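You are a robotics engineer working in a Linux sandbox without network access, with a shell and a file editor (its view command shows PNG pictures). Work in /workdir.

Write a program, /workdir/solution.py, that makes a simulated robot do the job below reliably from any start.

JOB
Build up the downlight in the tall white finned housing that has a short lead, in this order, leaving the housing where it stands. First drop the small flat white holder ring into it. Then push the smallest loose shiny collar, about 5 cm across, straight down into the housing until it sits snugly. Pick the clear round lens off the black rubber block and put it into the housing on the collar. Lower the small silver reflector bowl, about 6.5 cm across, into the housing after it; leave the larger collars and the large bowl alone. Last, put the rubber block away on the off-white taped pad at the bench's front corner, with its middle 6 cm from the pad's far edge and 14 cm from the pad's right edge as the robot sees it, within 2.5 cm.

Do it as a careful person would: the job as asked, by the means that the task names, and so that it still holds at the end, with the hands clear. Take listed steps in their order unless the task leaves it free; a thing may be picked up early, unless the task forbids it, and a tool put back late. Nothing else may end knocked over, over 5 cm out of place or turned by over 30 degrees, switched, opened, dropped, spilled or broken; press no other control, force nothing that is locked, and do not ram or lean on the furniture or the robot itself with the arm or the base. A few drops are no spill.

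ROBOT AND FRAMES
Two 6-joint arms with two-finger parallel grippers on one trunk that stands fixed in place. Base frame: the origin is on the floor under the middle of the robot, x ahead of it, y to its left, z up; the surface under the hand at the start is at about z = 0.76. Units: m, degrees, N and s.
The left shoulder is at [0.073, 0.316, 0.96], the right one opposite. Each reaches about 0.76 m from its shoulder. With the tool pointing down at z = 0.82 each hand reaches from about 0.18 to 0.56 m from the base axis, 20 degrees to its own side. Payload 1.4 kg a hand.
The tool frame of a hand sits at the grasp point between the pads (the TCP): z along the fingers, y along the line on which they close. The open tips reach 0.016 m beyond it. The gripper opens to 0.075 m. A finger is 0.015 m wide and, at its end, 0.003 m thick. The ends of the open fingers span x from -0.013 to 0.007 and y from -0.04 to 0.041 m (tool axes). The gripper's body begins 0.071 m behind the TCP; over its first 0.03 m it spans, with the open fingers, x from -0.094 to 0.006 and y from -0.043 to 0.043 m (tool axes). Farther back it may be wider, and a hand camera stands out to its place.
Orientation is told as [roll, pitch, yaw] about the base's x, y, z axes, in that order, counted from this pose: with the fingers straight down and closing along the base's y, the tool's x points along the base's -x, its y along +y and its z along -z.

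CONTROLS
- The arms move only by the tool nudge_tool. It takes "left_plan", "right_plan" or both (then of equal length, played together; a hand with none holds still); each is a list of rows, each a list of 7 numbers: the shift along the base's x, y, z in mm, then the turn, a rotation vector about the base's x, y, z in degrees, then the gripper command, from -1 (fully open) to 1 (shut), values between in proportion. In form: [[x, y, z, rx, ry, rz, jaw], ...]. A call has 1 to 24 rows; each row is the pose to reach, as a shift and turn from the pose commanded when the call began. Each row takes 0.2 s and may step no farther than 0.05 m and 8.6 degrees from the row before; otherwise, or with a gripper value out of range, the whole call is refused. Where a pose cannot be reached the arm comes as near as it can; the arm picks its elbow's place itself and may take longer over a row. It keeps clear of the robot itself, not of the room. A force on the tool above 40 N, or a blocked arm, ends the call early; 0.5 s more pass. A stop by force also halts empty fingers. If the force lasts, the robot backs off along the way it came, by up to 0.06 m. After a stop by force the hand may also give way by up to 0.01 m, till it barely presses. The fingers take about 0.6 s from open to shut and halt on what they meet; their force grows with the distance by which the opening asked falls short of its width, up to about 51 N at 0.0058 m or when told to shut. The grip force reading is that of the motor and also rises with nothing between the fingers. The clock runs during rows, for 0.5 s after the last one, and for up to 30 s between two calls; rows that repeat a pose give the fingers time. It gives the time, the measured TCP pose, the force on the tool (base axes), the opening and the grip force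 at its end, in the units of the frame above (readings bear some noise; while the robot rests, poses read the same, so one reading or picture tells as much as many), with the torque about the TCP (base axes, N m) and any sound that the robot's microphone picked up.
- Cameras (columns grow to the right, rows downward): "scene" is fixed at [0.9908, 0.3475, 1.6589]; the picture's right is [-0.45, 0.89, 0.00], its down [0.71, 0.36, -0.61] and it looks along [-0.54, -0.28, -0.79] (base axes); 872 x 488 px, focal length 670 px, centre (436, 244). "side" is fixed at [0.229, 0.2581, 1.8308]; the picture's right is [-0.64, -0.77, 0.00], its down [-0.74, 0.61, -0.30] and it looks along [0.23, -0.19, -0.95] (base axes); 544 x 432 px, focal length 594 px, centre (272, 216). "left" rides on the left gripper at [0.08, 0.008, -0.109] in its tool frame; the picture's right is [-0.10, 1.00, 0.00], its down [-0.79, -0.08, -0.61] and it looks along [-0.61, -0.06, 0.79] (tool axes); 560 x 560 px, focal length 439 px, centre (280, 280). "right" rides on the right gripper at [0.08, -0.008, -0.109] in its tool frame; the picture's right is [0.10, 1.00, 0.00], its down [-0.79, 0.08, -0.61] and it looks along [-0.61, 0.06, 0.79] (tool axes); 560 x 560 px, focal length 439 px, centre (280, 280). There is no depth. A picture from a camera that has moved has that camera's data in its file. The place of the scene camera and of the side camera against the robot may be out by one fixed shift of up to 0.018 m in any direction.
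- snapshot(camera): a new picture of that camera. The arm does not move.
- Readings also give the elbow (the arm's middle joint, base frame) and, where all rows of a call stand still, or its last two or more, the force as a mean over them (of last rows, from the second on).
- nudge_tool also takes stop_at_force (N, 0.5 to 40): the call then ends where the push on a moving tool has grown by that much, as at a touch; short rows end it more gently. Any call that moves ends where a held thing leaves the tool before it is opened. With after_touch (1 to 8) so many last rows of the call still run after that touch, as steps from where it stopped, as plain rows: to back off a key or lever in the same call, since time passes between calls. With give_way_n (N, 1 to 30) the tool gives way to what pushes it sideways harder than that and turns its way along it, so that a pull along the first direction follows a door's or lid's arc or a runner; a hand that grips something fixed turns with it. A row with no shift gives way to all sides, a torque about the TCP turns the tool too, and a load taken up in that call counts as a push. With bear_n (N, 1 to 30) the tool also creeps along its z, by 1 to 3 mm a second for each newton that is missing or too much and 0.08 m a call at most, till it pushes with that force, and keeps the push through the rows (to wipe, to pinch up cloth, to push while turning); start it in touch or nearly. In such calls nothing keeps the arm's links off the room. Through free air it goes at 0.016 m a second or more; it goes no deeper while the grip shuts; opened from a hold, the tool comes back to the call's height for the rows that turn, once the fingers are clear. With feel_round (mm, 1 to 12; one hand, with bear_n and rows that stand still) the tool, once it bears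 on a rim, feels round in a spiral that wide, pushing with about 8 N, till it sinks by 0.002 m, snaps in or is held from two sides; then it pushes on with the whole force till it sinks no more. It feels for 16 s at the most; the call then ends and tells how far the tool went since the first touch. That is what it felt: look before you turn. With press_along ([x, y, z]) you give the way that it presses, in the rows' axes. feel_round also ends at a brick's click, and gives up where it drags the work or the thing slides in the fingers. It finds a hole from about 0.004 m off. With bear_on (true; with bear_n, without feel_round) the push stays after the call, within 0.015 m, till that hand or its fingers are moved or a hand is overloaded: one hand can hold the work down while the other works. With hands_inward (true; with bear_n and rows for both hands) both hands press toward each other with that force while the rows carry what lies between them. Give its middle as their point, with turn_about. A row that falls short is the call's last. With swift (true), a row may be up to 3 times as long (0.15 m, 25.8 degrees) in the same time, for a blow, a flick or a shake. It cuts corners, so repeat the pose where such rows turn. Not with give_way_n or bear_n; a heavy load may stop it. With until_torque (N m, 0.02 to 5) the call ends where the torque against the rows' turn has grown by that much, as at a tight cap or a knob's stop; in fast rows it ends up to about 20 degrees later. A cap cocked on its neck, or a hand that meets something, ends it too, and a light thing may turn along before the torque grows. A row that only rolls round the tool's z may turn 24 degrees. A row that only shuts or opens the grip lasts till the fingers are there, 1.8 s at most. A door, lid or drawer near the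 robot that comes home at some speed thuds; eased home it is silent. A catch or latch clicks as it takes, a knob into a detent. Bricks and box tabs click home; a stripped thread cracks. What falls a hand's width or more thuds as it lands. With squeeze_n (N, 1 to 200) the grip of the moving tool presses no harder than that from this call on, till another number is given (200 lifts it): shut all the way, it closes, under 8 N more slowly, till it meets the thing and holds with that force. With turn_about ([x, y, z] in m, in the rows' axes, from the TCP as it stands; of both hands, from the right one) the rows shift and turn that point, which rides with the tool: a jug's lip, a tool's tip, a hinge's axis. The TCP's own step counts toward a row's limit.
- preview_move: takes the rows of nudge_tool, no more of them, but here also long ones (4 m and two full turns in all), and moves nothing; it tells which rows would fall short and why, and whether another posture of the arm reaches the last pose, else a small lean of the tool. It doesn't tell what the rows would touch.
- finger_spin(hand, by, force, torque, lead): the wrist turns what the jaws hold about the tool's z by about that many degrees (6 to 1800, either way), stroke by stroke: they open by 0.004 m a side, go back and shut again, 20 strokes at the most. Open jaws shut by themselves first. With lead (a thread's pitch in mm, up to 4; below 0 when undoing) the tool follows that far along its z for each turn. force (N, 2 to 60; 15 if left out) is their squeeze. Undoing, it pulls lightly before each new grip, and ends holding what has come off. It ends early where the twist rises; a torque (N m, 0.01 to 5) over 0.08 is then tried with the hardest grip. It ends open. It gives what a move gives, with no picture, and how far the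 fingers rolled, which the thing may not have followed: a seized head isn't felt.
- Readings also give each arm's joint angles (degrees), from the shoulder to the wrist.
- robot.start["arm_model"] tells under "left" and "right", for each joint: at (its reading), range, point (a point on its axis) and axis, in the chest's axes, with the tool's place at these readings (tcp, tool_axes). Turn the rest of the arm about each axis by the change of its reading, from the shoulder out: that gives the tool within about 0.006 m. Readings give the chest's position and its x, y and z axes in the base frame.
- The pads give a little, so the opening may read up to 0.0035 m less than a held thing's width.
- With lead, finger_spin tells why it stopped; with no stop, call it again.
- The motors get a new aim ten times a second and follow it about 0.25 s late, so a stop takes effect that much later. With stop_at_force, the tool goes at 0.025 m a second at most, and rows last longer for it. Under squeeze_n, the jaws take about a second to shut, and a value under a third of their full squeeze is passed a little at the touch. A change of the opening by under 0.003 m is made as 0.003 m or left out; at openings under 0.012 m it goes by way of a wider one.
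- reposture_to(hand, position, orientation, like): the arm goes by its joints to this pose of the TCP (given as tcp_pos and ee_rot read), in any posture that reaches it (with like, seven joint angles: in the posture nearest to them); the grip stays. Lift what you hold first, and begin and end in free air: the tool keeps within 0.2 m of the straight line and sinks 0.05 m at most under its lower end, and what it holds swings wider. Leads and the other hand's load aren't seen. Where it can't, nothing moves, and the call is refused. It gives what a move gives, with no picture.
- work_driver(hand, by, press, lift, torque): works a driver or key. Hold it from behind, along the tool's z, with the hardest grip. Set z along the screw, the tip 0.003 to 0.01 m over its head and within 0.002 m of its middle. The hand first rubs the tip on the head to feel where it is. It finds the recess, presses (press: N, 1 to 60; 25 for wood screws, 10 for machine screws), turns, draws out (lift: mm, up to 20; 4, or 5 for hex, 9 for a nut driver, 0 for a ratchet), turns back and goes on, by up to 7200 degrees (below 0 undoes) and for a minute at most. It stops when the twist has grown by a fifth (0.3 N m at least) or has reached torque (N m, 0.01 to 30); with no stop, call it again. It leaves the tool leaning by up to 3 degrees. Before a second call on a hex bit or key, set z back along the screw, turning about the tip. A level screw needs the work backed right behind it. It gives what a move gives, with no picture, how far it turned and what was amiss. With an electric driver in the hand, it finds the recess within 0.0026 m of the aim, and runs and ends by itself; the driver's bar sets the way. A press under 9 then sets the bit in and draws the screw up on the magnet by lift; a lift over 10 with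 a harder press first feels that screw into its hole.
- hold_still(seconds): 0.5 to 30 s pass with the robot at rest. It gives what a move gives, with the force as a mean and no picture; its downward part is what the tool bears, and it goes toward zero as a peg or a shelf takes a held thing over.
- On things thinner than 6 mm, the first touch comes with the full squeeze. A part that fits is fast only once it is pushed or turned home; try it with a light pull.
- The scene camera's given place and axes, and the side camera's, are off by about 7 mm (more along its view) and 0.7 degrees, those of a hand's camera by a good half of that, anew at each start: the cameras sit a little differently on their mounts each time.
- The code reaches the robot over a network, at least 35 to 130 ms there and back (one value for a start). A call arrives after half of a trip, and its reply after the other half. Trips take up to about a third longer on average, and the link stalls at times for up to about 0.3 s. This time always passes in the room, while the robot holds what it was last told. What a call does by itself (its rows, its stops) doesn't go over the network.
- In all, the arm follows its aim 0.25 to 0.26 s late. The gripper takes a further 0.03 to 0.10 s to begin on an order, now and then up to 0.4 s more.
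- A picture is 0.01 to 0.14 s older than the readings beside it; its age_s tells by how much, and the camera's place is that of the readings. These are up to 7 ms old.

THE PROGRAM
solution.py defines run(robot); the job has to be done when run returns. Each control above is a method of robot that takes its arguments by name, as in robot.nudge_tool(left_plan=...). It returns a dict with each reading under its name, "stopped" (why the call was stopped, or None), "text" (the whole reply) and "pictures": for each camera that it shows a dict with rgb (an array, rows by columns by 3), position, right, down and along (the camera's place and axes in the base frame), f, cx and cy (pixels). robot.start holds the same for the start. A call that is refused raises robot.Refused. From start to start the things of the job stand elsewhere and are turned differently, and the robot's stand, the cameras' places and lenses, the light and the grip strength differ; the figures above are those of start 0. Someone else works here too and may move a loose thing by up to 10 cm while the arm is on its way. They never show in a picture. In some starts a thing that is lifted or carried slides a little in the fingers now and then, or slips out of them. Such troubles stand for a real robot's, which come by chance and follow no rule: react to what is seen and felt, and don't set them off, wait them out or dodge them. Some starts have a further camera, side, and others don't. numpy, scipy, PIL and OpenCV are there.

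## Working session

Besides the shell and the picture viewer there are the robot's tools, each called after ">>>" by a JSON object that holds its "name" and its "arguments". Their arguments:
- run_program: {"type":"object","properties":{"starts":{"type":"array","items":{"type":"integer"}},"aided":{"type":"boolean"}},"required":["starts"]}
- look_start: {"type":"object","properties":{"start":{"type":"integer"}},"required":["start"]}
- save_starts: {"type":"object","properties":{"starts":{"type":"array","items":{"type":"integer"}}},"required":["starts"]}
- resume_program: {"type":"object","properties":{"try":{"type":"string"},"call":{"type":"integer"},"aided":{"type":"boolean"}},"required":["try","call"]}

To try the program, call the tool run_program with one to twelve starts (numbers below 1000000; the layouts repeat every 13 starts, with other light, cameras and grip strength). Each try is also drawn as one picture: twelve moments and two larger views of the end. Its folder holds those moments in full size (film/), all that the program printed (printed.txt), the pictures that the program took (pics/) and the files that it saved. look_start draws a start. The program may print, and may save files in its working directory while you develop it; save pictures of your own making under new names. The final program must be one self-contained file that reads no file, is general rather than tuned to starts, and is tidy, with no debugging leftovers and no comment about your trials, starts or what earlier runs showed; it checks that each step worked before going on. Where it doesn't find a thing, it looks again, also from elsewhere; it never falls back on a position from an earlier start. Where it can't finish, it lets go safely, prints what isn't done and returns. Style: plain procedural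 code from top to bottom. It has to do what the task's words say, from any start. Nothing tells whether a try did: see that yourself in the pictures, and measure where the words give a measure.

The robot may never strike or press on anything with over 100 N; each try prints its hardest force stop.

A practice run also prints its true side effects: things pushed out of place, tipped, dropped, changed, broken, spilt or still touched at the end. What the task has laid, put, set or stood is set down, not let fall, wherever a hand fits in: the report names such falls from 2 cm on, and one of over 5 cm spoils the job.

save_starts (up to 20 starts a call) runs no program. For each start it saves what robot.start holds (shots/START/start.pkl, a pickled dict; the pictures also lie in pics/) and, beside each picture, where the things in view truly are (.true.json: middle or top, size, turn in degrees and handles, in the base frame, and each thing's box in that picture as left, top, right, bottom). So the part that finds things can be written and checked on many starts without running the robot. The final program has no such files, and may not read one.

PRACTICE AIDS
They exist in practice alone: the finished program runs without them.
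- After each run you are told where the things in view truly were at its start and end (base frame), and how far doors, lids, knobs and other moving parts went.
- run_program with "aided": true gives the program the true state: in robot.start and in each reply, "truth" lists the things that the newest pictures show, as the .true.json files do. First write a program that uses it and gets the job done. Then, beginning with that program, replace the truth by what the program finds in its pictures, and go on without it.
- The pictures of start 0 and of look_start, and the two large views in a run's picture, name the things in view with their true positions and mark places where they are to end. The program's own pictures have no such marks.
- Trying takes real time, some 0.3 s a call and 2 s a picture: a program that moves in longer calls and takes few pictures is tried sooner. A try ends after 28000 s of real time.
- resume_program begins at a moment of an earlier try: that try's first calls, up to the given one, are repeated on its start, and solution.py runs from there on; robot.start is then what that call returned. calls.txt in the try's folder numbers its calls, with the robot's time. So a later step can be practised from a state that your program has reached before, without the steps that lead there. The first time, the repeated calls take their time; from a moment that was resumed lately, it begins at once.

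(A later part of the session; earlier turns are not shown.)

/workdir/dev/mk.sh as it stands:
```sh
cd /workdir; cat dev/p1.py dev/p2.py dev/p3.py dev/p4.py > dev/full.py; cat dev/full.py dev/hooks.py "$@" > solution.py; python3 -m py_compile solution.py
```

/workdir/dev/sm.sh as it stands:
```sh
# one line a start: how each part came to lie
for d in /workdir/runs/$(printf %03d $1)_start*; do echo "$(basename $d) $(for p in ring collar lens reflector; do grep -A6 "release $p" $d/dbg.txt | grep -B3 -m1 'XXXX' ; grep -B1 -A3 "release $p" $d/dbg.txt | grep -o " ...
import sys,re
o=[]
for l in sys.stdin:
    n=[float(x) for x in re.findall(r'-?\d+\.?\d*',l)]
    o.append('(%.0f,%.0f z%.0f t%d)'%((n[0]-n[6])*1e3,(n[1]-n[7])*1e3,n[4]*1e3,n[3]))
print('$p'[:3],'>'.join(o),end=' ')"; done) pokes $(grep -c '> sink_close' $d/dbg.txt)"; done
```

>>> {"name": "run_program", "arguments": {"starts": [294,295,296,297,298,299,300,301,302,303,304,305], "aided": true}}

```text
start 294: the program ran to its end; ended at 252 s after 278 calls; force stops 0; side effects: none; picture: runs/112_start294/film.png
truly, at the start (base frame, m): holder ring middle [0.593, 0.202, 0.762], turned 20.0 degrees; downlight housing middle [0.572, 0.058, 0.794], turned 121.0 degrees; reflector collar middle [0.41, -0.01, 0.774], turned -90.0 degrees; first housing mouth top [0.572, 0.058, 0.775], turned 129.0 degrees; lens middle [0.39, 0.09, 0.785], turned -90.0 degrees; reflector middle [0.43, 0.19, 0.776], turned -90.0 degrees; rubber block middle [0.39, 0.09, 0.772], turned -90.0 degrees; taped work pad top [0.384, -0.232, 0.762], turned -90.0 degrees; right torque collar middle [0.375, -0.355, 0.971], turned to 60.0 degrees (shut 0.0, open 200.0); tissue paper middle [0.36, 0.306,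 0.762], its own corners [[0.351, 0.303, 0.764], [0.356, 0.297, 0.76], [0.369, 0.308, 0.76], [0.363, 0.315, 0.76]], 100% lying open; electric screwdriver middle [0.376, -0.355, 1.085], turned -60.0 degrees; right driver bit middle [0.374, -0.355, 0.917], turned to -0.0 degrees (shut 0.0, open 360.0); tissue paper middle [0.314, -0.265, 0.762], its own corners [[0.274, -0.246, 0.762], [0.295, -0.305, 0.762], [0.353, -0.283, 0.762], [0.332, -0.225, 0.762]], 100% lying open; right start lever middle [0.388, -0.376, 1.057], turned to -0.0 degrees (shut 0.0, open 4.0); small downlight housing middle [0.541, -0.219, 0.783], turned -90.0 degrees; downlight lead middle [0.616, 0.081, 0.764]
truly, at the end (base frame, m): holder ring middle [0.571, 0.057, 0.778], turned 10.0 degrees; downlight housing middle [0.571, 0.057, 0.794], turned 120.0 degrees; reflector collar middle [0.571, 0.054, 0.79], turned -117.0 degrees; first housing mouth top [0.571, 0.057, 0.775], turned 128.0 degrees; lens middle [0.571, 0.053, 0.805], turned -118.0 degrees; reflector middle [0.571, 0.057, 0.812], turned -99.0 degrees; rubber block middle [0.454, -0.248, 0.774], turned -83.0 degrees; taped work pad top [0.384, -0.232, 0.762], turned -90.0 degrees; electric screwdriver middle [0.376, -0.355, 1.085], turned -60.0 degrees; right start lever middle [0.388, -0.376, 1.057], turned to -0.0 degrees (shut 0.0, open 4.0); right torque collar middle [0.375, -0.355, 0.971], turned to 60.0 degrees (shut 0.0, open 200.0); right driver bit middle [0.374, -0.355, 0.917], turned to -0.0 degrees (shut 0.0, open 360.0); tissue paper middle [0.314, -0.265, 0.762], its own corners [[0.274, -0.246, 0.762], [0.295, -0.305, 0.762], [0.353, -0.283, 0.762], [0.332, -0.225, 0.762]], 100% lying open; tissue paper middle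 [0.36, 0.306, 0.762], its own corners [[0.351, 0.303, 0.764], [0.356, 0.297, 0.76], [0.369, 0.308, 0.76], [0.363, 0.315, 0.76]], 100% lying open
truly, parts that move: right torque collar turns from 0 (shut) to 200 (open) degrees: 60 at the start, 60 to 60 on the way, 60 at the end; right driver bit turns from 0 (shut) to 360 (open) degrees: -0 at the start, -0 to -0 on the way, -0 at the end; right start lever turns from 0 (shut) to 4 (open) degrees: -0 at the start, -0 to -0 on the way, -0 at the end
ring: the ring sits badly in the fingers
done
calls 278 pics 78 real 355 s cpu 23

start 295: the program ran to its end; ended at 231 s after 262 calls; force stops 0; side effects: none; picture: runs/112_start295/film.png
truly, at the start (base frame, m): holder ring middle [0.62, 0.364, 0.762], turned 21.0 degrees; downlight housing middle [0.62, 0.203, 0.794], turned -34.0 degrees; reflector collar middle [0.41, 0.09, 0.774], turned -90.0 degrees; first housing mouth top [0.62, 0.203, 0.775], turned -26.0 degrees; lens middle [0.39, 0.19, 0.785], turned -90.0 degrees; reflector middle [0.43, 0.29, 0.776], turned -90.0 degrees; rubber block middle [0.39, 0.19, 0.772], turned -90.0 degrees; taped work pad top [0.384, -0.132, 0.762], turned -90.0 degrees; right driver bit middle [0.375, -0.255, 0.917], turned to -0.0 degrees (shut 0.0, open 360.0); right torque collar middle [0.375, -0.255, 0.971], turned to 60.0 degrees (shut 0.0, open 200.0); tape roll middle [0.499, -0.318, 0.786], turned -90.0 degrees; LED test bulb middle [0.417, -0.451, 0.69], turned 0.0 degrees; right start lever middle [0.388, -0.276, 1.057], turned to -0.0 degrees (shut 0.0, open 4.0); rail light plug middle [0.554, -0.461, 0.701], turned 180.0 degrees; electric screwdriver middle [0.376, -0.255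, 1.085], turned -60.0 degrees; tissue paper middle [0.314, -0.165, 0.762], its own corners [[0.274, -0.146, 0.762], [0.295, -0.205, 0.762], [0.353, -0.183, 0.762], [0.332, -0.125, 0.762]], 100% lying open
truly, at the end (base frame, m): holder ring middle [0.621, 0.204, 0.778], turned -1.0 degrees; downlight housing middle [0.62, 0.203, 0.794], turned -34.0 degrees; reflector collar middle [0.623, 0.203, 0.79], turned -102.0 degrees; first housing mouth top [0.62, 0.203, 0.775], turned -26.0 degrees; lens middle [0.622, 0.203, 0.805], turned -100.0 degrees; reflector middle [0.62, 0.204, 0.812], turned -99.0 degrees; rubber block middle [0.455, -0.137, 0.774], turned -137.0 degrees; taped work pad top [0.384, -0.132, 0.762], turned -90.0 degrees; right driver bit middle [0.375, -0.255, 0.917], turned to -0.0 degrees (shut 0.0, open 360.0); right torque collar middle [0.375, -0.255, 0.971], turned to 60.0 degrees (shut 0.0, open 200.0); tape roll middle [0.499, -0.318, 0.786], turned -90.0 degrees; LED test bulb middle [0.417, -0.451, 0.69], turned 0.0 degrees; right start lever middle [0.388, -0.276, 1.057], turned to -0.0 degrees (shut 0.0, open 4.0); rail light plug middle [0.554, -0.461, 0.701], turned 180.0 degrees; electric screwdriver middle [0.376, -0.255, 1.085], turned -60.0 degrees; tissue paper middle [0.314, -0.165, 0.762], its own corners [[0.274, -0.146, 0.762], [0.295, -0.205, 0.762], [0.353, -0.183, 0.762], [0.332, -0.125, 0.762]], 100% lying open
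truly, parts that move: right driver bit turns from 0 (shut) to 360 (open) degrees: -0 at the start, -0 to -0 on the way, -0 at the end; right torque collar turns from 0 (shut) to 200 (open) degrees: 60 at the start, 60 to 60 on the way, 60 at the end; right start lever turns from 0 (shut) to 4 (open) degrees: -0 at the start, -0 to -0 on the way, -0 at the end
ring: stopped (left hand): the held thing left the tool; the commanded pose is now the mea
done
calls 262 pics 77 real 323 s cpu 23

start 296: the program ran to its end; ended at 223 s after 270 calls; force stops 0; side effects: none; picture: runs/112_start296/film.png
truly, at the start (base frame, m): holder ring middle [0.58, 0.275, 0.762], turned 167.0 degrees; downlight housing middle [0.516, 0.05, 0.794], turned 4.0 degrees; reflector collar middle [0.41, -0.01, 0.774], turned -90.0 degrees; first housing mouth top [0.516, 0.05, 0.775], turned 12.0 degrees; lens middle [0.39, 0.09, 0.785], turned -90.0 degrees; reflector middle [0.43, 0.19, 0.776], turned -90.0 degrees; rubber block middle [0.39, 0.09, 0.772], turned -90.0 degrees; taped work pad top [0.384, -0.232, 0.762], turned -90.0 degrees; right torque collar middle [0.375, -0.355, 0.971], turned to 60.0 degrees (shut 0.0, open 200.0); electric screwdriver middle [0.376, -0.355, 1.085], turned -60.0 degrees; right driver bit middle [0.375, -0.355, 0.917], turned to -0.0 degrees (shut 0.0, open 360.0); tissue paper middle [0.314, -0.265, 0.762], its own corners [[0.274, -0.246, 0.762], [0.295, -0.305, 0.762], [0.353, -0.283, 0.762], [0.332, -0.225, 0.762]], 100% lying open; tissue paper middle [0.36, 0.306, 0.762], its own corners [[0.351, 0.303, 0.764], [0.356, 0.297, 0.76], [0.369, 0.309, 0.76], [0.363, 0.315, 0.76]], 100% lying open; large reflector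 collar middle [0.418, 0.652, 0.78], turned -22.0 degrees; lead connector middle [0.502, -0.036, 0.763], turned -27.0 degrees; downlight lead middle [0.516, 0.0, 0.764]
truly, at the end (base frame, m): holder ring middle [0.516, 0.05, 0.778], turned 143.0 degrees; downlight housing middle [0.516, 0.049, 0.794], turned 5.0 degrees; reflector collar middle [0.515, 0.051, 0.79], turned -117.0 degrees; first housing mouth top [0.516, 0.049, 0.775], turned 13.0 degrees; lens middle [0.516, 0.051, 0.805], turned -114.0 degrees; reflector middle [0.516, 0.049, 0.812], turned -102.0 degrees; rubber block middle [0.452, -0.257, 0.774], turned -85.0 degrees; taped work pad top [0.384, -0.232, 0.762], turned -90.0 degrees; electric screwdriver middle [0.376, -0.355, 1.085], turned -60.0 degrees; right torque collar middle [0.375, -0.355, 0.971], turned to 60.0 degrees (shut 0.0, open 200.0); right driver bit middle [0.375, -0.355, 0.917], turned to -0.0 degrees (shut 0.0, open 360.0); tissue paper middle [0.314, -0.265, 0.762], its own corners [[0.274, -0.246, 0.762], [0.295, -0.305, 0.762], [0.353, -0.283, 0.762], [0.332, -0.225, 0.762]], 100% lying open; tissue paper middle [0.36, 0.306, 0.762], its own corners [[0.351, 0.303, 0.764], [0.356, 0.297, 0.76], [0.369, 0.309, 0.76], [0.363, 0.315, 0.76]], 100% lying open
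truly, parts that move: right torque collar turns from 0 (shut) to 200 (open) degrees: 60 at the start, 60 to 60 on the way, 60 at the end; right driver bit turns from 0 (shut) to 360 (open) degrees: -0 at the start, -0 to -0 on the way, -0 at the end; first housing left screw turns from 1800 (shut) to 0 (open) degrees: -0 at the start, -0 to -0 on the way, -0 at the end
done
calls 270 pics 80 real 322 s cpu 21

start 297: the program ran to its end; ended at 221 s after 256 calls; force stops 0; side effects: none; picture: runs/112_start297/film.png
truly, at the start (base frame, m): holder ring middle [0.493, 0.3, 0.762], turned -178.0 degrees; downlight housing middle [0.543, 0.145, 0.794], turned 35.0 degrees; reflector collar middle [0.36, 0.04, 0.774], turned -90.0 degrees; first housing mouth top [0.543, 0.145, 0.775], turned 43.0 degrees; lens middle [0.34, 0.14, 0.785], turned -90.0 degrees; reflector middle [0.38, 0.24, 0.776], turned -90.0 degrees; rubber block middle [0.34, 0.14, 0.772], turned -90.0 degrees; taped work pad top [0.334, -0.182, 0.762], turned -90.0 degrees; right driver bit middle [0.325, -0.305, 0.917], turned to -0.0 degrees (shut 0.0, open 360.0); tape roll middle [0.449, -0.368, 0.786], turned -90.0 degrees; right torque collar middle [0.325, -0.305, 0.971], turned to 60.0 degrees (shut 0.0, open 200.0); right start lever middle [0.338, -0.326, 1.057], turned to -0.0 degrees (shut 0.0, open 4.0); LED test bulb middle [0.367, -0.501, 0.69], turned 0.0 degrees; rail light plug middle [0.504, -0.511, 0.701], turned 180.0 degrees; electric screwdriver middle [0.326, -0.305, 1.085], turned -60.0 degrees; tissue paper middle [0.264, -0.215, 0.762], its own corners [[0.224, -0.196, 0.762], [0.245, -0.255, 0.762], [0.303, -0.233, 0.762], [0.282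, -0.175, 0.762]], 100% lying open
truly, at the end (base frame, m): holder ring middle [0.54, 0.145, 0.778], turned 169.0 degrees; downlight housing middle [0.541, 0.144, 0.794], turned 34.0 degrees; reflector collar middle [0.54, 0.145, 0.79], turned -110.0 degrees; first housing mouth top [0.541, 0.144, 0.775], turned 42.0 degrees; lens middle [0.54, 0.144, 0.805], turned -109.0 degrees; reflector middle [0.542, 0.144, 0.812], turned -111.0 degrees; rubber block middle [0.409, -0.187, 0.774], turned -144.0 degrees; taped work pad top [0.334, -0.182, 0.762], turned -90.0 degrees; right driver bit middle [0.325, -0.305, 0.917], turned to -0.0 degrees (shut 0.0, open 360.0); tape roll middle [0.449, -0.368, 0.786], turned -90.0 degrees; right torque collar middle [0.325, -0.305, 0.971], turned to 60.0 degrees (shut 0.0, open 200.0); right start lever middle [0.338, -0.326, 1.057], turned to -0.0 degrees (shut 0.0, open 4.0); LED test bulb middle [0.367, -0.501, 0.69], turned 0.0 degrees; rail light plug middle [0.504, -0.511, 0.701], turned 180.0 degrees; electric screwdriver middle [0.326, -0.305, 1.085], turned -60.0 degrees; tissue paper middle [0.264, -0.215, 0.762], its own corners [[0.224, -0.196, 0.762], [0.245, -0.255, 0.762], [0.303, -0.233, 0.762], [0.282, -0.175, 0.762]], 100% lying open
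truly, parts that move: right driver bit turns from 0 (shut) to 360 (open) degrees: -0 at the start, -0 to -0 on the way, -0 at the end; right torque collar turns from 0 (shut) to 200 (open) degrees: 60 at the start, 60 to 60 on the way, 60 at the end; right start lever turns from 0 (shut) to 4 (open) degrees: -0 at the start, -0 to -0 on the way, -0 at the end; right direction switch slides from 0 (shut) to 10 (open) mm: -0 at the start, -0 to -0 on the way, -0 at the end
reflector: the reflector is not to be seen under the hand
done
calls 256 pics 73 real 322 s cpu 21

start 298: the program ran to its end; ended at 227 s after 237 calls; force stops 0; side effects: none; picture: runs/112_start298/film.png
truly, at the start (base frame, m): holder ring middle [0.437, 0.376, 0.762], turned 149.0 degrees; downlight housing middle [0.575, 0.148, 0.794], turned 71.0 degrees; reflector collar middle [0.41, 0.09, 0.774], turned -90.0 degrees; first housing mouth top [0.575, 0.148, 0.775], turned 79.0 degrees; lens middle [0.39, 0.19, 0.785], turned -90.0 degrees; reflector middle [0.43, 0.29, 0.776], turned -90.0 degrees; rubber block middle [0.39, 0.19, 0.772], turned -90.0 degrees; taped work pad top [0.384, -0.132, 0.762], turned -90.0 degrees; right driver bit middle [0.375, -0.255, 0.917], turned to -0.0 degrees (shut 0.0, open 360.0); right torque collar middle [0.375, -0.255, 0.971], turned to 60.0 degrees (shut 0.0, open 200.0); tape roll middle [0.499, -0.318, 0.786], turned -90.0 degrees; LED test bulb middle [0.417, -0.451, 0.69], turned 0.0 degrees; right start lever middle [0.388, -0.276, 1.057], turned to -0.0 degrees (shut 0.0, open 4.0); rail light plug middle [0.554, -0.461, 0.701], turned 180.0 degrees; electric screwdriver middle [0.376, -0.255, 1.085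], turned -60.0 degrees; tissue paper middle [0.314, -0.165, 0.762], its own corners [[0.274, -0.146, 0.762], [0.295, -0.205, 0.762], [0.353, -0.183, 0.762], [0.332, -0.125, 0.762]], 100% lying open
truly, at the end (base frame, m): holder ring middle [0.576, 0.148, 0.778], turned 146.0 degrees; downlight housing middle [0.575, 0.148, 0.794], turned 71.0 degrees; reflector collar middle [0.574, 0.147, 0.79], turned -97.0 degrees; first housing mouth top [0.575, 0.148, 0.775], turned 79.0 degrees; lens middle [0.577, 0.149, 0.805], turned -101.0 degrees; reflector middle [0.575, 0.148, 0.812], turned -104.0 degrees; rubber block middle [0.453, -0.145, 0.774], turned -135.0 degrees; taped work pad top [0.384, -0.132, 0.762], turned -90.0 degrees; right driver bit middle [0.375, -0.255, 0.917], turned to -0.0 degrees (shut 0.0, open 360.0); right torque collar middle [0.375, -0.255, 0.971], turned to 60.0 degrees (shut 0.0, open 200.0); tape roll middle [0.499, -0.318, 0.786], turned -90.0 degrees; LED test bulb middle [0.417, -0.451, 0.69], turned 0.0 degrees; right start lever middle [0.388, -0.276, 1.057], turned to -0.0 degrees (shut 0.0, open 4.0); rail light plug middle [0.554, -0.461, 0.701], turned 180.0 degrees; electric screwdriver middle [0.376, -0.255, 1.085], turned -60.0 degrees; tissue paper middle [0.314, -0.165, 0.762], its own corners [[0.274, -0.146, 0.762], [0.295, -0.205, 0.762], [0.353, -0.183, 0.762], [0.332, -0.125, 0.762]], 100% lying open
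truly, parts that move: right driver bit turns from 0 (shut) to 360 (open) degrees: -0 at the start, -0 to -0 on the way, -0 at the end; right torque collar turns from 0 (shut) to 200 (open) degrees: 60 at the start, 60 to 60 on the way, 60 at the end; right start lever turns from 0 (shut) to 4 (open) degrees: -0 at the start, -0 to -0 on the way, -0 at the end; test lamp switch turns from -11 (shut) to 11 (open) degrees: -11 at the start, -11 to -11 on the way, -11 at the end
done
calls 237 pics 68 real 324 s cpu 20

start 299: the program ran to its end; ended at 257 s after 270 calls; force stops 0; side effects: none; picture: runs/112_start299/film.png
truly, at the start (base frame, m): holder ring middle [0.568, 0.358, 0.762], turned 149.0 degrees; downlight housing middle [0.655, 0.204, 0.794], turned -23.0 degrees; reflector collar middle [0.46, 0.14, 0.774], turned -90.0 degrees; first housing mouth top [0.655, 0.204, 0.775], turned -15.0 degrees; lens middle [0.44, 0.24, 0.785], turned -90.0 degrees; reflector middle [0.48, 0.34, 0.776], turned -90.0 degrees; rubber block middle [0.44, 0.24, 0.772], turned -90.0 degrees; taped work pad top [0.434, -0.082, 0.762], turned -90.0 degrees; right driver bit middle [0.425, -0.205, 0.917], turned to -0.0 degrees (shut 0.0, open 360.0); right torque collar middle [0.425, -0.205, 0.971], turned to 60.0 degrees (shut 0.0, open 200.0); tape roll middle [0.549, -0.268, 0.786], turned -90.0 degrees; right start lever middle [0.438, -0.226, 1.057], turned to -0.0 degrees (shut 0.0, open 4.0); tissue paper middle [0.364, -0.115, 0.762], its own corners [[0.324, -0.096, 0.762], [0.345, -0.155, 0.762], [0.403, -0.133, 0.762], [0.382, -0.075, 0.762]], 100% lying open; LED test bulb middle [0.467, -0.401, 0.69], turned 0.0 degrees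; electric screwdriver middle [0.426, -0.205, 1.085], turned -60.0 degrees; rail light plug middle [0.604, -0.411, 0.701], turned 180.0 degrees
truly, at the end (base frame, m): downlight housing middle [0.654, 0.204, 0.794], turned -24.0 degrees; reflector collar middle [0.649, 0.206, 0.79], turned -100.0 degrees; first housing mouth top [0.654, 0.204, 0.775], turned -16.0 degrees; lens middle [0.65, 0.204, 0.805], turned -99.0 degrees; reflector middle [0.654, 0.204, 0.812], turned -106.0 degrees; rubber block middle [0.504, -0.086, 0.774], turned -131.0 degrees; taped work pad top [0.434, -0.082, 0.762], turned -90.0 degrees; right driver bit middle [0.425, -0.205, 0.917], turned to -0.0 degrees (shut 0.0, open 360.0); right torque collar middle [0.425, -0.205, 0.971], turned to 60.0 degrees (shut 0.0, open 200.0); tape roll middle [0.549, -0.268, 0.786], turned -90.0 degrees; right start lever middle [0.438, -0.226, 1.057], turned to -0.0 degrees (shut 0.0, open 4.0); tissue paper middle [0.364, -0.115, 0.762], its own corners [[0.324, -0.096, 0.762], [0.345, -0.155, 0.762], [0.403, -0.133, 0.762], [0.382, -0.075, 0.762]], 100% lying open; LED test bulb middle [0.467, -0.401, 0.69], turned 0.0 degrees; electric screwdriver middle [0.426, -0.205, 1.085], turned -60.0 degrees; rail light plug middle [0.604, -0.411, 0.701], turned 180.0 degrees; small downlight housing middle [0.591, -0.069, 0.783], turned -90.0 degrees
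truly, parts that move: right driver bit turns from 0 (shut) to 360 (open) degrees: -0 at the start, -0 to -0 on the way, -0 at the end; right torque collar turns from 0 (shut) to 200 (open) degrees: 60 at the start, 60 to 60 on the way, 60 at the end; right start lever turns from 0 (shut) to 4 (open) degrees: -0 at the start, -0 to -0 on the way, -0 at the end; first housing left screw turns from 1800 (shut) to 0 (open) degrees: -0 at the start, -0 to -0 on the way, -0 at the end
ring: the ring is not to be seen under the hand
done
calls 270 pics 82 real 363 s cpu 23

start 300: the program ran to its end; ended at 259 s after 289 calls; force stops 0; side effects: none; picture: runs/112_start300/film.png
truly, at the start (base frame, m): holder ring middle [0.569, 0.35, 0.762], turned 107.0 degrees; downlight housing middle [0.547, 0.088, 0.794], turned -76.0 degrees; reflector collar middle [0.36, 0.04, 0.774], turned -90.0 degrees; first housing mouth top [0.547, 0.088, 0.775], turned -68.0 degrees; lens middle [0.34, 0.14, 0.785], turned -90.0 degrees; reflector middle [0.38, 0.24, 0.776], turned -90.0 degrees; rubber block middle [0.34, 0.14, 0.772], turned -90.0 degrees; taped work pad top [0.334, -0.182, 0.762], turned -90.0 degrees; right torque collar middle [0.325, -0.305, 0.971], turned to 60.0 degrees (shut 0.0, open 200.0); electric screwdriver middle [0.326, -0.305, 1.085], turned -60.0 degrees; right driver bit middle [0.324, -0.305, 0.917], turned to -0.0 degrees (shut 0.0, open 360.0); right start lever middle [0.338, -0.326, 1.057], turned to -0.0 degrees (shut 0.0, open 4.0); tissue paper middle [0.264, -0.215, 0.762], its own corners [[0.224, -0.196, 0.762], [0.245, -0.255, 0.762], [0.303, -0.233, 0.762], [0.282, -0.175, 0.762]], 100% lying open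; tissue paper middle [0.31, 0.356, 0.762], its own corners [[0.301, 0.353, 0.764], [0.306, 0.347, 0.76], [0.319, 0.358, 0.76], [0.313, 0.365, 0.76]], 100% lying open; small downlight housing middle [0.491, -0.169, 0.783], turned -90.0 degrees; lead connector middle [0.46, 0.086, 0.763], turned -106.0 degrees
truly, at the end (base frame, m): holder ring middle [0.548, 0.087, 0.778], turned -91.0 degrees; downlight housing middle [0.547, 0.088, 0.794], turned -76.0 degrees; reflector collar middle [0.548, 0.088, 0.79], turned -114.0 degrees; first housing mouth top [0.547, 0.088, 0.775], turned -68.0 degrees; reflector middle [0.547, 0.087, 0.812], turned -102.0 degrees; rubber block middle [0.404, -0.193, 0.774], turned -145.0 degrees; taped work pad top [0.334, -0.182, 0.762], turned -90.0 degrees; electric screwdriver middle [0.326, -0.305, 1.085], turned -60.0 degrees; right start lever middle [0.338, -0.326, 1.057], turned to -0.0 degrees (shut 0.0, open 4.0); right torque collar middle [0.325, -0.305, 0.971], turned to 60.0 degrees (shut 0.0, open 200.0); right driver bit middle [0.324, -0.305, 0.917], turned to -0.0 degrees (shut 0.0, open 360.0); tissue paper middle [0.264, -0.215, 0.762], its own corners [[0.224, -0.196, 0.762], [0.245, -0.255, 0.762], [0.303, -0.233, 0.762], [0.282, -0.175, 0.762]], 100% lying open; tissue paper middle [0.31, 0.356, 0.762], its own corners [[0.301, 0.353, 0.764], [0.306, 0.347, 0.76], [0.319, 0.358, 0.76], [0.313, 0.365, 0.76]], 100% lying open; small downlight housing middle [0.491, -0.169, 0.783], turned -90.0 degrees; tape roll middle [0.449, -0.369, 0.786], turned -90.0 degrees
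truly, parts that move: right torque collar turns from 0 (shut) to 200 (open) degrees: 60 at the start, 60 to 60 on the way, 60 at the end; right driver bit turns from 0 (shut) to 360 (open) degrees: -0 at the start, -0 to -0 on the way, -0 at the end; right start lever turns from 0 (shut) to 4 (open) degrees: -0 at the start, -0 to -0 on the way, -0 at the end
ring: stopped (left hand): the held thing left the tool; the commanded pose is now the mea
done
calls 289 pics 81 real 367 s cpu 27

start 301: the program ran to its end; ended at 203 s after 228 calls; force stops 0; side effects: none; picture: runs/112_start301/film.png
truly, at the start (base frame, m): holder ring middle [0.56, 0.179, 0.762], turned 91.0 degrees; downlight housing middle [0.489, 0.065, 0.794], turned -85.0 degrees; reflector collar middle [0.36, 0.04, 0.774], turned -90.0 degrees; first housing mouth top [0.489, 0.065, 0.775], turned -77.0 degrees; lens middle [0.34, 0.14, 0.785], turned -90.0 degrees; reflector middle [0.38, 0.24, 0.776], turned -90.0 degrees; rubber block middle [0.34, 0.14, 0.772], turned -90.0 degrees; taped work pad top [0.334, -0.182, 0.762], turned -90.0 degrees; right torque collar middle [0.325, -0.305, 0.971], turned to 60.0 degrees (shut 0.0, open 200.0); electric screwdriver middle [0.326, -0.305, 1.085], turned -60.0 degrees; right driver bit middle [0.324, -0.305, 0.917], turned to -0.0 degrees (shut 0.0, open 360.0); right start lever middle [0.338, -0.326, 1.057], turned to -0.0 degrees (shut 0.0, open 4.0); tissue paper middle [0.264, -0.215, 0.762], its own corners [[0.224, -0.196, 0.762], [0.245, -0.255, 0.762], [0.303, -0.233, 0.762], [0.282, -0.175, 0.762]], 100% lying open; tissue paper middle [0.31, 0.356, 0.762], its own corners [[0.301, 0.353, 0.764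], [0.306, 0.347, 0.76], [0.319, 0.358, 0.76], [0.313, 0.365, 0.76]], 100% lying open; lead connector middle [0.403, 0.077, 0.763], turned -115.0 degrees; small downlight housing middle [0.491, -0.169, 0.783], turned -90.0 degrees
truly, at the end (base frame, m): holder ring middle [0.488, 0.064, 0.778], turned 54.0 degrees; downlight housing middle [0.488, 0.064, 0.794], turned -86.0 degrees; reflector collar middle [0.488, 0.062, 0.79], turned -112.0 degrees; first housing mouth top [0.488, 0.064, 0.775], turned -78.0 degrees; lens middle [0.487, 0.061, 0.805], turned -120.0 degrees; reflector middle [0.488, 0.064, 0.812], turned -109.0 degrees; rubber block middle [0.406, -0.202, 0.774], turned -145.0 degrees; taped work pad top [0.334, -0.182, 0.762], turned -90.0 degrees; electric screwdriver middle [0.326, -0.305, 1.085], turned -60.0 degrees; right start lever middle [0.338, -0.326, 1.057], turned to -0.0 degrees (shut 0.0, open 4.0); right torque collar middle [0.325, -0.305, 0.971], turned to 60.0 degrees (shut 0.0, open 200.0); right driver bit middle [0.324, -0.305, 0.917], turned to -0.0 degrees (shut 0.0, open 360.0); tissue paper middle [0.264, -0.215, 0.762], its own corners [[0.224, -0.196, 0.762], [0.245, -0.255, 0.762], [0.303, -0.233, 0.762], [0.282, -0.175, 0.762]], 100% lying open; tissue paper middle [0.31, 0.356, 0.762], its own corners [[0.301, 0.353, 0.764], [0.306, 0.347, 0.76], [0.319, 0.358, 0.76], [0.313, 0.365, 0.76]], 100% lying open; small downlight housing middle [0.491, -0.169, 0.783], turned -90.0 degrees; tape roll middle [0.449, -0.369, 0.786], turned -90.0 degrees
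truly, parts that move: right torque collar turns from 0 (shut) to 200 (open) degrees: 60 at the start, 60 to 60 on the way, 60 at the end; right driver bit turns from 0 (shut) to 360 (open) degrees: -0 at the start, -0 to -0 on the way, -0 at the end; right start lever turns from 0 (shut) to 4 (open) degrees: -0 at the start, -0 to -0 on the way, -0 at the end
done
calls 228 pics 66 real 297 s cpu 20

start 302: the program ran to its end; ended at 259 s after 281 calls; force stops 0; side effects: none; picture: runs/112_start302/film.png
truly, at the start (base frame, m): holder ring middle [0.587, 0.343, 0.762], turned 147.0 degrees; downlight housing middle [0.467, 0.103, 0.794], turned -89.0 degrees; reflector collar middle [0.36, 0.04, 0.774], turned -90.0 degrees; first housing mouth top [0.467, 0.103, 0.775], turned -81.0 degrees; lens middle [0.34, 0.14, 0.785], turned -90.0 degrees; reflector middle [0.38, 0.24, 0.776], turned -90.0 degrees; rubber block middle [0.34, 0.14, 0.772], turned -90.0 degrees; taped work pad top [0.334, -0.182, 0.762], turned -90.0 degrees; right torque collar middle [0.325, -0.305, 0.971], turned to 60.0 degrees (shut 0.0, open 200.0); electric screwdriver middle [0.326, -0.305, 1.085], turned -60.0 degrees; right driver bit middle [0.324, -0.305, 0.917], turned to -0.0 degrees (shut 0.0, open 360.0); right start lever middle [0.338, -0.326, 1.057], turned to -0.0 degrees (shut 0.0, open 4.0); tissue paper middle [0.264, -0.215, 0.762], its own corners [[0.224, -0.196, 0.762], [0.245, -0.255, 0.762], [0.303, -0.233, 0.762], [0.282, -0.175, 0.762]], 100% lying open; tissue paper middle [0.31, 0.356, 0.762], its own corners [[0.301, 0.353, 0.764], [0.306, 0.347, 0.76], [0.319, 0.358, 0.76], [0.313, 0.365, 0.76]], 100% lying open; lead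 connector middle [0.382, 0.12, 0.763], turned -119.0 degrees; downlight lead middle [0.418, 0.104, 0.764]
truly, at the end (base frame, m): holder ring middle [0.467, 0.105, 0.778], turned 117.0 degrees; downlight housing middle [0.467, 0.104, 0.794], turned -86.0 degrees; reflector collar middle [0.468, 0.103, 0.79], turned -119.0 degrees; first housing mouth top [0.467, 0.104, 0.775], turned -78.0 degrees; reflector middle [0.467, 0.104, 0.812], turned -106.0 degrees; rubber block middle [0.408, -0.194, 0.774], turned -149.0 degrees; taped work pad top [0.334, -0.182, 0.762], turned -90.0 degrees; electric screwdriver middle [0.326, -0.305, 1.085], turned -60.0 degrees; right start lever middle [0.338, -0.326, 1.057], turned to -0.0 degrees (shut 0.0, open 4.0); right torque collar middle [0.325, -0.305, 0.971], turned to 60.0 degrees (shut 0.0, open 200.0); right driver bit middle [0.324, -0.305, 0.917], turned to -0.0 degrees (shut 0.0, open 360.0); tissue paper middle [0.31, 0.356, 0.762], its own corners [[0.301, 0.353, 0.764], [0.306, 0.347, 0.76], [0.319, 0.358, 0.76], [0.313, 0.365, 0.76]], 100% lying open; tissue paper middle [0.264, -0.215, 0.762], its own corners [[0.224, -0.196, 0.762], [0.245, -0.255, 0.762], [0.303, -0.233, 0.762], [0.282, -0.175, 0.762]], 100% lying open; small downlight housing middle [0.491, -0.169, 0.783], turned -90.0 degrees; lead connector middle [0.382, 0.12, 0.763], turned -120.0 degrees; tape roll middle [0.449, -0.369, 0.786], turned -90.0 degrees
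truly, parts that move: right torque collar turns from 0 (shut) to 200 (open) degrees: 60 at the start, 60 to 60 on the way, 60 at the end; right driver bit turns from 0 (shut) to 360 (open) degrees: -0 at the start, -0 to -0 on the way, -0 at the end; right start lever turns from 0 (shut) to 4 (open) degrees: -0 at the start, -0 to -0 on the way, -0 at the end
done
calls 281 pics 78 real 369 s cpu 21

start 303: the program ran to its end; ended at 253 s after 284 calls; force stops 0; side effects: none; picture: runs/112_start303/film.png
truly, at the start (base frame, m): holder ring middle [0.552, 0.354, 0.762], turned -3.0 degrees; downlight housing middle [0.626, 0.158, 0.794], turned -125.0 degrees; reflector collar middle [0.41, 0.04, 0.774], turned -90.0 degrees; first housing mouth top [0.626, 0.158, 0.775], turned -117.0 degrees; lens middle [0.39, 0.14, 0.785], turned -90.0 degrees; reflector middle [0.43, 0.24, 0.776], turned -90.0 degrees; rubber block middle [0.39, 0.14, 0.772], turned -90.0 degrees; taped work pad top [0.384, -0.182, 0.762], turned -90.0 degrees; right torque collar middle [0.375, -0.305, 0.971], turned to 60.0 degrees (shut 0.0, open 200.0); electric screwdriver middle [0.376, -0.305, 1.085], turned -60.0 degrees; right driver bit middle [0.374, -0.305, 0.917], turned to -0.0 degrees (shut 0.0, open 360.0); right start lever middle [0.388, -0.326, 1.057], turned to -0.0 degrees (shut 0.0, open 4.0); tissue paper middle [0.314, -0.215, 0.762], its own corners [[0.274, -0.196, 0.762], [0.295, -0.255, 0.762], [0.353, -0.233, 0.762], [0.332, -0.175, 0.762]], 100% lying open; tissue paper middle [0.36, 0.356, 0.762], its own corners [[0.351, 0.353, 0.764], [0.356, 0.347, 0.76], [0.369, 0.358, 0.76], [0.363, 0.365, 0.76]], 100% lying open;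 large reflector collar middle [0.418, 0.702, 0.78], turned -22.0 degrees; small downlight housing middle [0.541, -0.169, 0.783], turned -90.0 degrees
truly, at the end (base frame, m): downlight housing middle [0.626, 0.158, 0.794], turned -125.0 degrees; reflector collar middle [0.622, 0.161, 0.79], turned -106.0 degrees; first housing mouth top [0.626, 0.158, 0.775], turned -117.0 degrees; lens middle [0.626, 0.159, 0.805], turned -106.0 degrees; reflector middle [0.626, 0.158, 0.812], turned -95.0 degrees; rubber block middle [0.459, -0.205, 0.774], turned -145.0 degrees; taped work pad top [0.384, -0.182, 0.762], turned -90.0 degrees; electric screwdriver middle [0.376, -0.305, 1.085], turned -60.0 degrees; right start lever middle [0.388, -0.326, 1.057], turned to -0.0 degrees (shut 0.0, open 4.0); right torque collar middle [0.375, -0.305, 0.971], turned to 60.0 degrees (shut 0.0, open 200.0); right driver bit middle [0.374, -0.305, 0.917], turned to -0.0 degrees (shut 0.0, open 360.0); tissue paper middle [0.36, 0.356, 0.762], its own corners [[0.351, 0.353, 0.764], [0.356, 0.347, 0.76], [0.369, 0.358, 0.76], [0.363, 0.365, 0.76]], 100% lying open; tissue paper middle [0.314, -0.215, 0.762], its own corners [[0.274, -0.196, 0.762], [0.295, -0.255, 0.762], [0.353, -0.233, 0.762], [0.332, -0.175, 0.762]], 100% lying open
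truly, parts that move: right torque collar turns from 0 (shut) to 200 (open) degrees: 60 at the start, 60 to 60 on the way, 60 at the end; right driver bit turns from 0 (shut) to 360 (open) degrees: -0 at the start, -0 to -0 on the way, -0 at the end; right start lever turns from 0 (shut) to 4 (open) degrees: -0 at the start, -0 to -0 on the way, -0 at the end
done
calls 284 pics 80 real 348 s cpu 22

start 304: the program ran to its end; ended at 207 s after 246 calls; force stops 0; side effects: none; picture: runs/112_start304/film.png
truly, at the start (base frame, m): holder ring middle [0.516, 0.435, 0.762], turned -82.0 degrees; downlight housing middle [0.598, 0.131, 0.794], turned -64.0 degrees; reflector collar middle [0.41, 0.09, 0.774], turned -90.0 degrees; first housing mouth top [0.598, 0.131, 0.775], turned -56.0 degrees; lens middle [0.39, 0.19, 0.785], turned -90.0 degrees; reflector middle [0.43, 0.29, 0.776], turned -90.0 degrees; rubber block middle [0.39, 0.19, 0.772], turned -90.0 degrees; taped work pad top [0.384, -0.132, 0.762], turned -90.0 degrees; right torque collar middle [0.375, -0.255, 0.971], turned to 60.0 degrees (shut 0.0, open 200.0); electric screwdriver middle [0.376, -0.255, 1.085], turned -60.0 degrees; right driver bit middle [0.374, -0.255, 0.917], turned to -0.0 degrees (shut 0.0, open 360.0); right start lever middle [0.388, -0.276, 1.057], turned to -0.0 degrees (shut 0.0, open 4.0); tissue paper middle [0.314, -0.165, 0.762], its own corners [[0.274, -0.146, 0.762], [0.295, -0.205, 0.762], [0.353, -0.183, 0.762], [0.332, -0.125, 0.762]], 100% lying open; tissue paper middle [0.36, 0.406, 0.762], its own corners [[0.351, 0.403, 0.764], [0.356, 0.397, 0.76], [0.369, 0.408, 0.76], [0.363, 0.415, 0.76]], 100% lying open; small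 downlight housing middle [0.541, -0.119, 0.783], turned -90.0 degrees; lead connector middle [0.513, 0.111, 0.763], turned -94.0 degrees
truly, at the end (base frame, m): holder ring middle [0.597, 0.132, 0.778], turned -116.0 degrees; downlight housing middle [0.598, 0.131, 0.794], turned -64.0 degrees; reflector collar middle [0.598, 0.131, 0.79], turned -107.0 degrees; first housing mouth top [0.598, 0.131, 0.775], turned -56.0 degrees; lens middle [0.598, 0.133, 0.805], turned -106.0 degrees; reflector middle [0.598, 0.131, 0.812], turned -107.0 degrees; rubber block middle [0.451, -0.153, 0.774], turned -139.0 degrees; taped work pad top [0.384, -0.132, 0.762], turned -90.0 degrees; electric screwdriver middle [0.376, -0.255, 1.085], turned -60.0 degrees; right start lever middle [0.388, -0.276, 1.057], turned to -0.0 degrees (shut 0.0, open 4.0); right torque collar middle [0.375, -0.255, 0.971], turned to 60.0 degrees (shut 0.0, open 200.0); right driver bit middle [0.374, -0.255, 0.917], turned to -0.0 degrees (shut 0.0, open 360.0); tissue paper middle [0.314, -0.165, 0.762], its own corners [[0.274, -0.146, 0.762], [0.295, -0.205, 0.762], [0.353, -0.183, 0.762], [0.332, -0.125, 0.762]], 100% lying open; tissue paper middle [0.36, 0.406, 0.762], its own corners [[0.351, 0.403, 0.764], [0.356, 0.397, 0.76], [0.369, 0.408, 0.76], [0.363, 0.415, 0.76]], 100% lying open
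truly, parts that move: right torque collar turns from 0 (shut) to 200 (open) degrees: 60 at the start, 60 to 60 on the way, 60 at the end; right driver bit turns from 0 (shut) to 360 (open) degrees: -0 at the start, -0 to -0 on the way, -0 at the end; right start lever turns from 0 (shut) to 4 (open) degrees: -0 at the start, -0 to -0 on the way, -0 at the end
done
calls 246 pics 72 real 305 s cpu 21

start 305: the program ran to its end; ended at 203 s after 238 calls; force stops 0; side effects: none; picture: runs/112_start305/film.png
truly, at the start (base frame, m): holder ring middle [0.515, 0.127, 0.762], turned 3.0 degrees; downlight housing middle [0.593, 0.011, 0.794], turned -10.0 degrees; reflector collar middle [0.41, -0.06, 0.774], turned -90.0 degrees; first housing mouth top [0.593, 0.011, 0.775], turned -2.0 degrees; lens middle [0.39, 0.04, 0.785], turned -90.0 degrees; reflector middle [0.43, 0.14, 0.776], turned -90.0 degrees; rubber block middle [0.39, 0.04, 0.772], turned -90.0 degrees; taped work pad top [0.384, -0.282, 0.762], turned -90.0 degrees; right torque collar middle [0.375, -0.405, 0.971], turned to 60.0 degrees (shut 0.0, open 200.0); electric screwdriver middle [0.376, -0.405, 1.085], turned -60.0 degrees; right driver bit middle [0.374, -0.405, 0.917], turned to -0.0 degrees (shut 0.0, open 360.0); right start lever middle [0.388, -0.426, 1.057], turned to -0.0 degrees (shut 0.0, open 4.0); tissue paper middle [0.313, -0.315, 0.762], its own corners [[0.274, -0.296, 0.762], [0.295, -0.355, 0.762], [0.353, -0.333, 0.762], [0.332, -0.275, 0.762]], 100% lying open; large reflector collar middle [0.418, 0.602, 0.78], turned -22.0 degrees; tissue paper middle [0.36, 0.256, 0.762], its own corners [[0.351, 0.253, 0.764], [0.356, 0.247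, 0.76], [0.369, 0.258, 0.76], [0.363, 0.265, 0.76]], 100% lying open; small downlight housing middle [0.541, -0.269, 0.783], turned -90.0 degrees
truly, at the end (base frame, m): holder ring middle [0.593, 0.01, 0.778], turned 15.0 degrees; downlight housing middle [0.593, 0.011, 0.794], turned -10.0 degrees; reflector collar middle [0.594, 0.011, 0.79], turned -121.0 degrees; first housing mouth top [0.593, 0.011, 0.775], turned -2.0 degrees; lens middle [0.595, 0.011, 0.805], turned -121.0 degrees; reflector middle [0.593, 0.011, 0.812], turned -96.0 degrees; rubber block middle [0.453, -0.305, 0.774], turned -91.0 degrees; taped work pad top [0.384, -0.282, 0.762], turned -90.0 degrees; electric screwdriver middle [0.376, -0.405, 1.085], turned -60.0 degrees; right torque collar middle [0.375, -0.405, 0.971], turned to 60.0 degrees (shut 0.0, open 200.0); right start lever middle [0.388, -0.426, 1.057], turned to -0.0 degrees (shut 0.0, open 4.0); right driver bit middle [0.374, -0.405, 0.917], turned to -0.0 degrees (shut 0.0, open 360.0); tissue paper middle [0.36, 0.256, 0.762], its own corners [[0.351, 0.253, 0.764], [0.356, 0.247, 0.76], [0.369, 0.258, 0.76], [0.363, 0.265, 0.76]], 100% lying open; tissue paper middle [0.313, -0.315, 0.762], its own corners [[0.274, -0.296, 0.762], [0.295, -0.355, 0.762], [0.353, -0.333, 0.762], [0.332, -0.275, 0.762]], 100% lying open; large reflector collar middle [0.418, 0.602, 0.78], turned -22.0 degrees
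truly, parts that move: right torque collar turns from 0 (shut) to 200 (open) degrees: 60 at the start, 60 to 60 on the way, 60 at the end; right driver bit turns from 0 (shut) to 360 (open) degrees: -0 at the start, -0 to -0 on the way, -0 at the end; right start lever turns from 0 (shut) to 4 (open) degrees: -0 at the start, -0 to -0 on the way, -0 at the end; first housing left screw turns from 1800 (shut) to 0 (open) degrees: -0 at the start, -0 to -0 on the way, -0 at the end
done
calls 238 pics 68 real 303 s cpu 20
```

```bash
cd /workdir; sh dev/sm.sh 112; cat dev/ins.py | head -40
```

```text
112_start294 rin (0,-1 z805 t0)>(0,-1 z776 t0) col (1,-1 z786 t2)>(1,-1 z776 t0) len (5,-2 z807 t1)>(5,-2 z804 t0) ref (0,0 z795 t1)>(0,0 z795 t1)  pokes 2
112_start295 rin (2,0 z801 t0)>(2,0 z776 t0) col (3,1 z787 t1) len (2,0 z806 t0)>(2,0 z804 t0) ref (0,1 z795 t1)>(0,1 z795 t1)  pokes 1
112_start296 rin (0,1 z799 t2)>(0,1 z776 t0) col (0,2 z783 t1) len (1,2 z806 t1)>(1,2 z804 t0) ref (0,0 z795 t1)>(0,0 z795 t1)  pokes 2
112_start297 rin (-1,0 z806 t3)>(-1,0 z776 t0) col (-1,1 z782 t1)>(-1,0 z776 t0) len (-1,-1 z805 t1)>(-1,-1 z804 t0) ref (1,0 z795 t1)>(1,0 z795 t1)  pokes 1
112_start298 rin (0,0 z801 t1)>(0,0 z776 t0) col (0,0 z785 t1)>(0,0 z776 t0) len (2,0 z806 t1)>(2,0 z804 t0) ref (0,0 z795 t1)>(0,0 z795 t1)  pokes 1
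112_start299 rin (-5,3 z812 t1)>(-5,3 z776 t0) col (-6,4 z781 t3)>(-5,3 z776 t0) len (-3,1 z809 t1)>(-4,1 z804 t0) ref (0,0 z795 t1)>(0,0 z795 t1)  pokes 2
112_start300 rin (1,0 z803 t179)>(1,0 z776 t180) col (1,0 z784 t1)>(1,0 z776 t0) len (3,0 z807 t0)>(3,-1 z804 t0) ref (0,-1 z795 t1)>(0,-1 z795 t1)  pokes 1
112_start301 rin (0,0 z804 t2)>(0,0 z776 t0) col (0,-1 z781 t4)>(0,-3 z776 t0) len (0,-4 z806 t1)>(0,-3 z804 t5) ref (0,0 z794 t1)>(0,0 z794 t1)  pokes 1
112_start302 rin (1,1 z802 t2)>(1,1 z776 t0) col (2,2 z784 t1)>(2,2 z776 t0) len (2,0 z806 t1)>(2,0 z804 t0) ref (0,0 z794 t2)>(0,0 z794 t2)  pokes 2
112_start303 rin (-6,3 z810 t2)>(-6,3 z776 t0) col (-4,3 z784 t2)>(-4,3 z776 t0) len (0,1 z807 t1)>(0,1 z804 t0) ref (0,0 z795 t1)>(0,0 z794 t1)  pokes 1
112_start304 rin (-1,1 z806 t0)>(-1,1 z776 t0) col (0,1 z786 t2)>(0,1 z776 t0) len (1,2 z806 t0)>(1,2 z804 t0) ref (0,0 z795 t0)>(0,0 z795 t0)  pokes 1
112_start305 rin (0,-1 z803 t2)>(1,-1 z776 t0) col (1,-1 z786 t0) len (2,0 z808 t1)>(2,0 z804 t0) ref (0,0 z795 t1)>(0,0 z795 t1)  pokes 1
# ins.py run start hx hy : crops of the pictures that look down into the housing
import sys,glob,json,cv2,numpy as np
rows=[]
for spec in sys.argv[1:]:
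    run,start,hx,hy=spec.split(',')
    H=np.array([float(hx),float(hy),0.81]); ims=[]
    for j in sorted(glob.glob(f'/workdir/runs/{int(run):03d}_start{start}/pics/*_left.json')):
        c=json.load(open(j)); A=np.array([c['right'],c['down'],c['along']],float); P=np.array(c['position'])
        l=A@(H-P)
        if l[2]<0.03 or np.hypot(*(H-P)[:2])>0.085 or P[2]<0.99: continue
        u=np.array([c['cx'],c['cy']])+c['f']*l[:2]/l[2]
        im=cv2.imread(j[:-5]+'.png'); half=0.055*c['f']/l[2]; K=125/half
        im=cv2.warpAffine(im,np.array([[K,0,K*(half-u[0])],[0,K,K*(half-u[1])]]),(250,250),flags=cv2.INTER_CUBIC)
        cv2.putText(im,start+' '+j.split('/')[-1][:3],(4,14),0,.45,(0,255,255),1); ims.append(im)
    rows.append(ims)
n=max(map(len,rows))
cv2.imwrite('/tmp/m.png',np.vstack([np.hstack(r+[np.zeros((250,250,3),'u1')]*(n-len(r))) for r in rows]))
print([len(r) for r in rows])
```

```bash
cd /workdir; sh dev/mk.sh; cp dev/full.py solution.py; cp dev/full.py dev/final_v14.py; for i in 1 2 3 4; do cp dev/p$i.py dev/p${i}_v14.py; done; python3 -m py_compile solution.py; python3 -m pyflakes solution.py 2>&1 | head; wc -l solution.py; grep -n "open(\|truth\|pickle" solution.py
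```

```text
python3.13: No module named pyflakes
1362 solution.py
```

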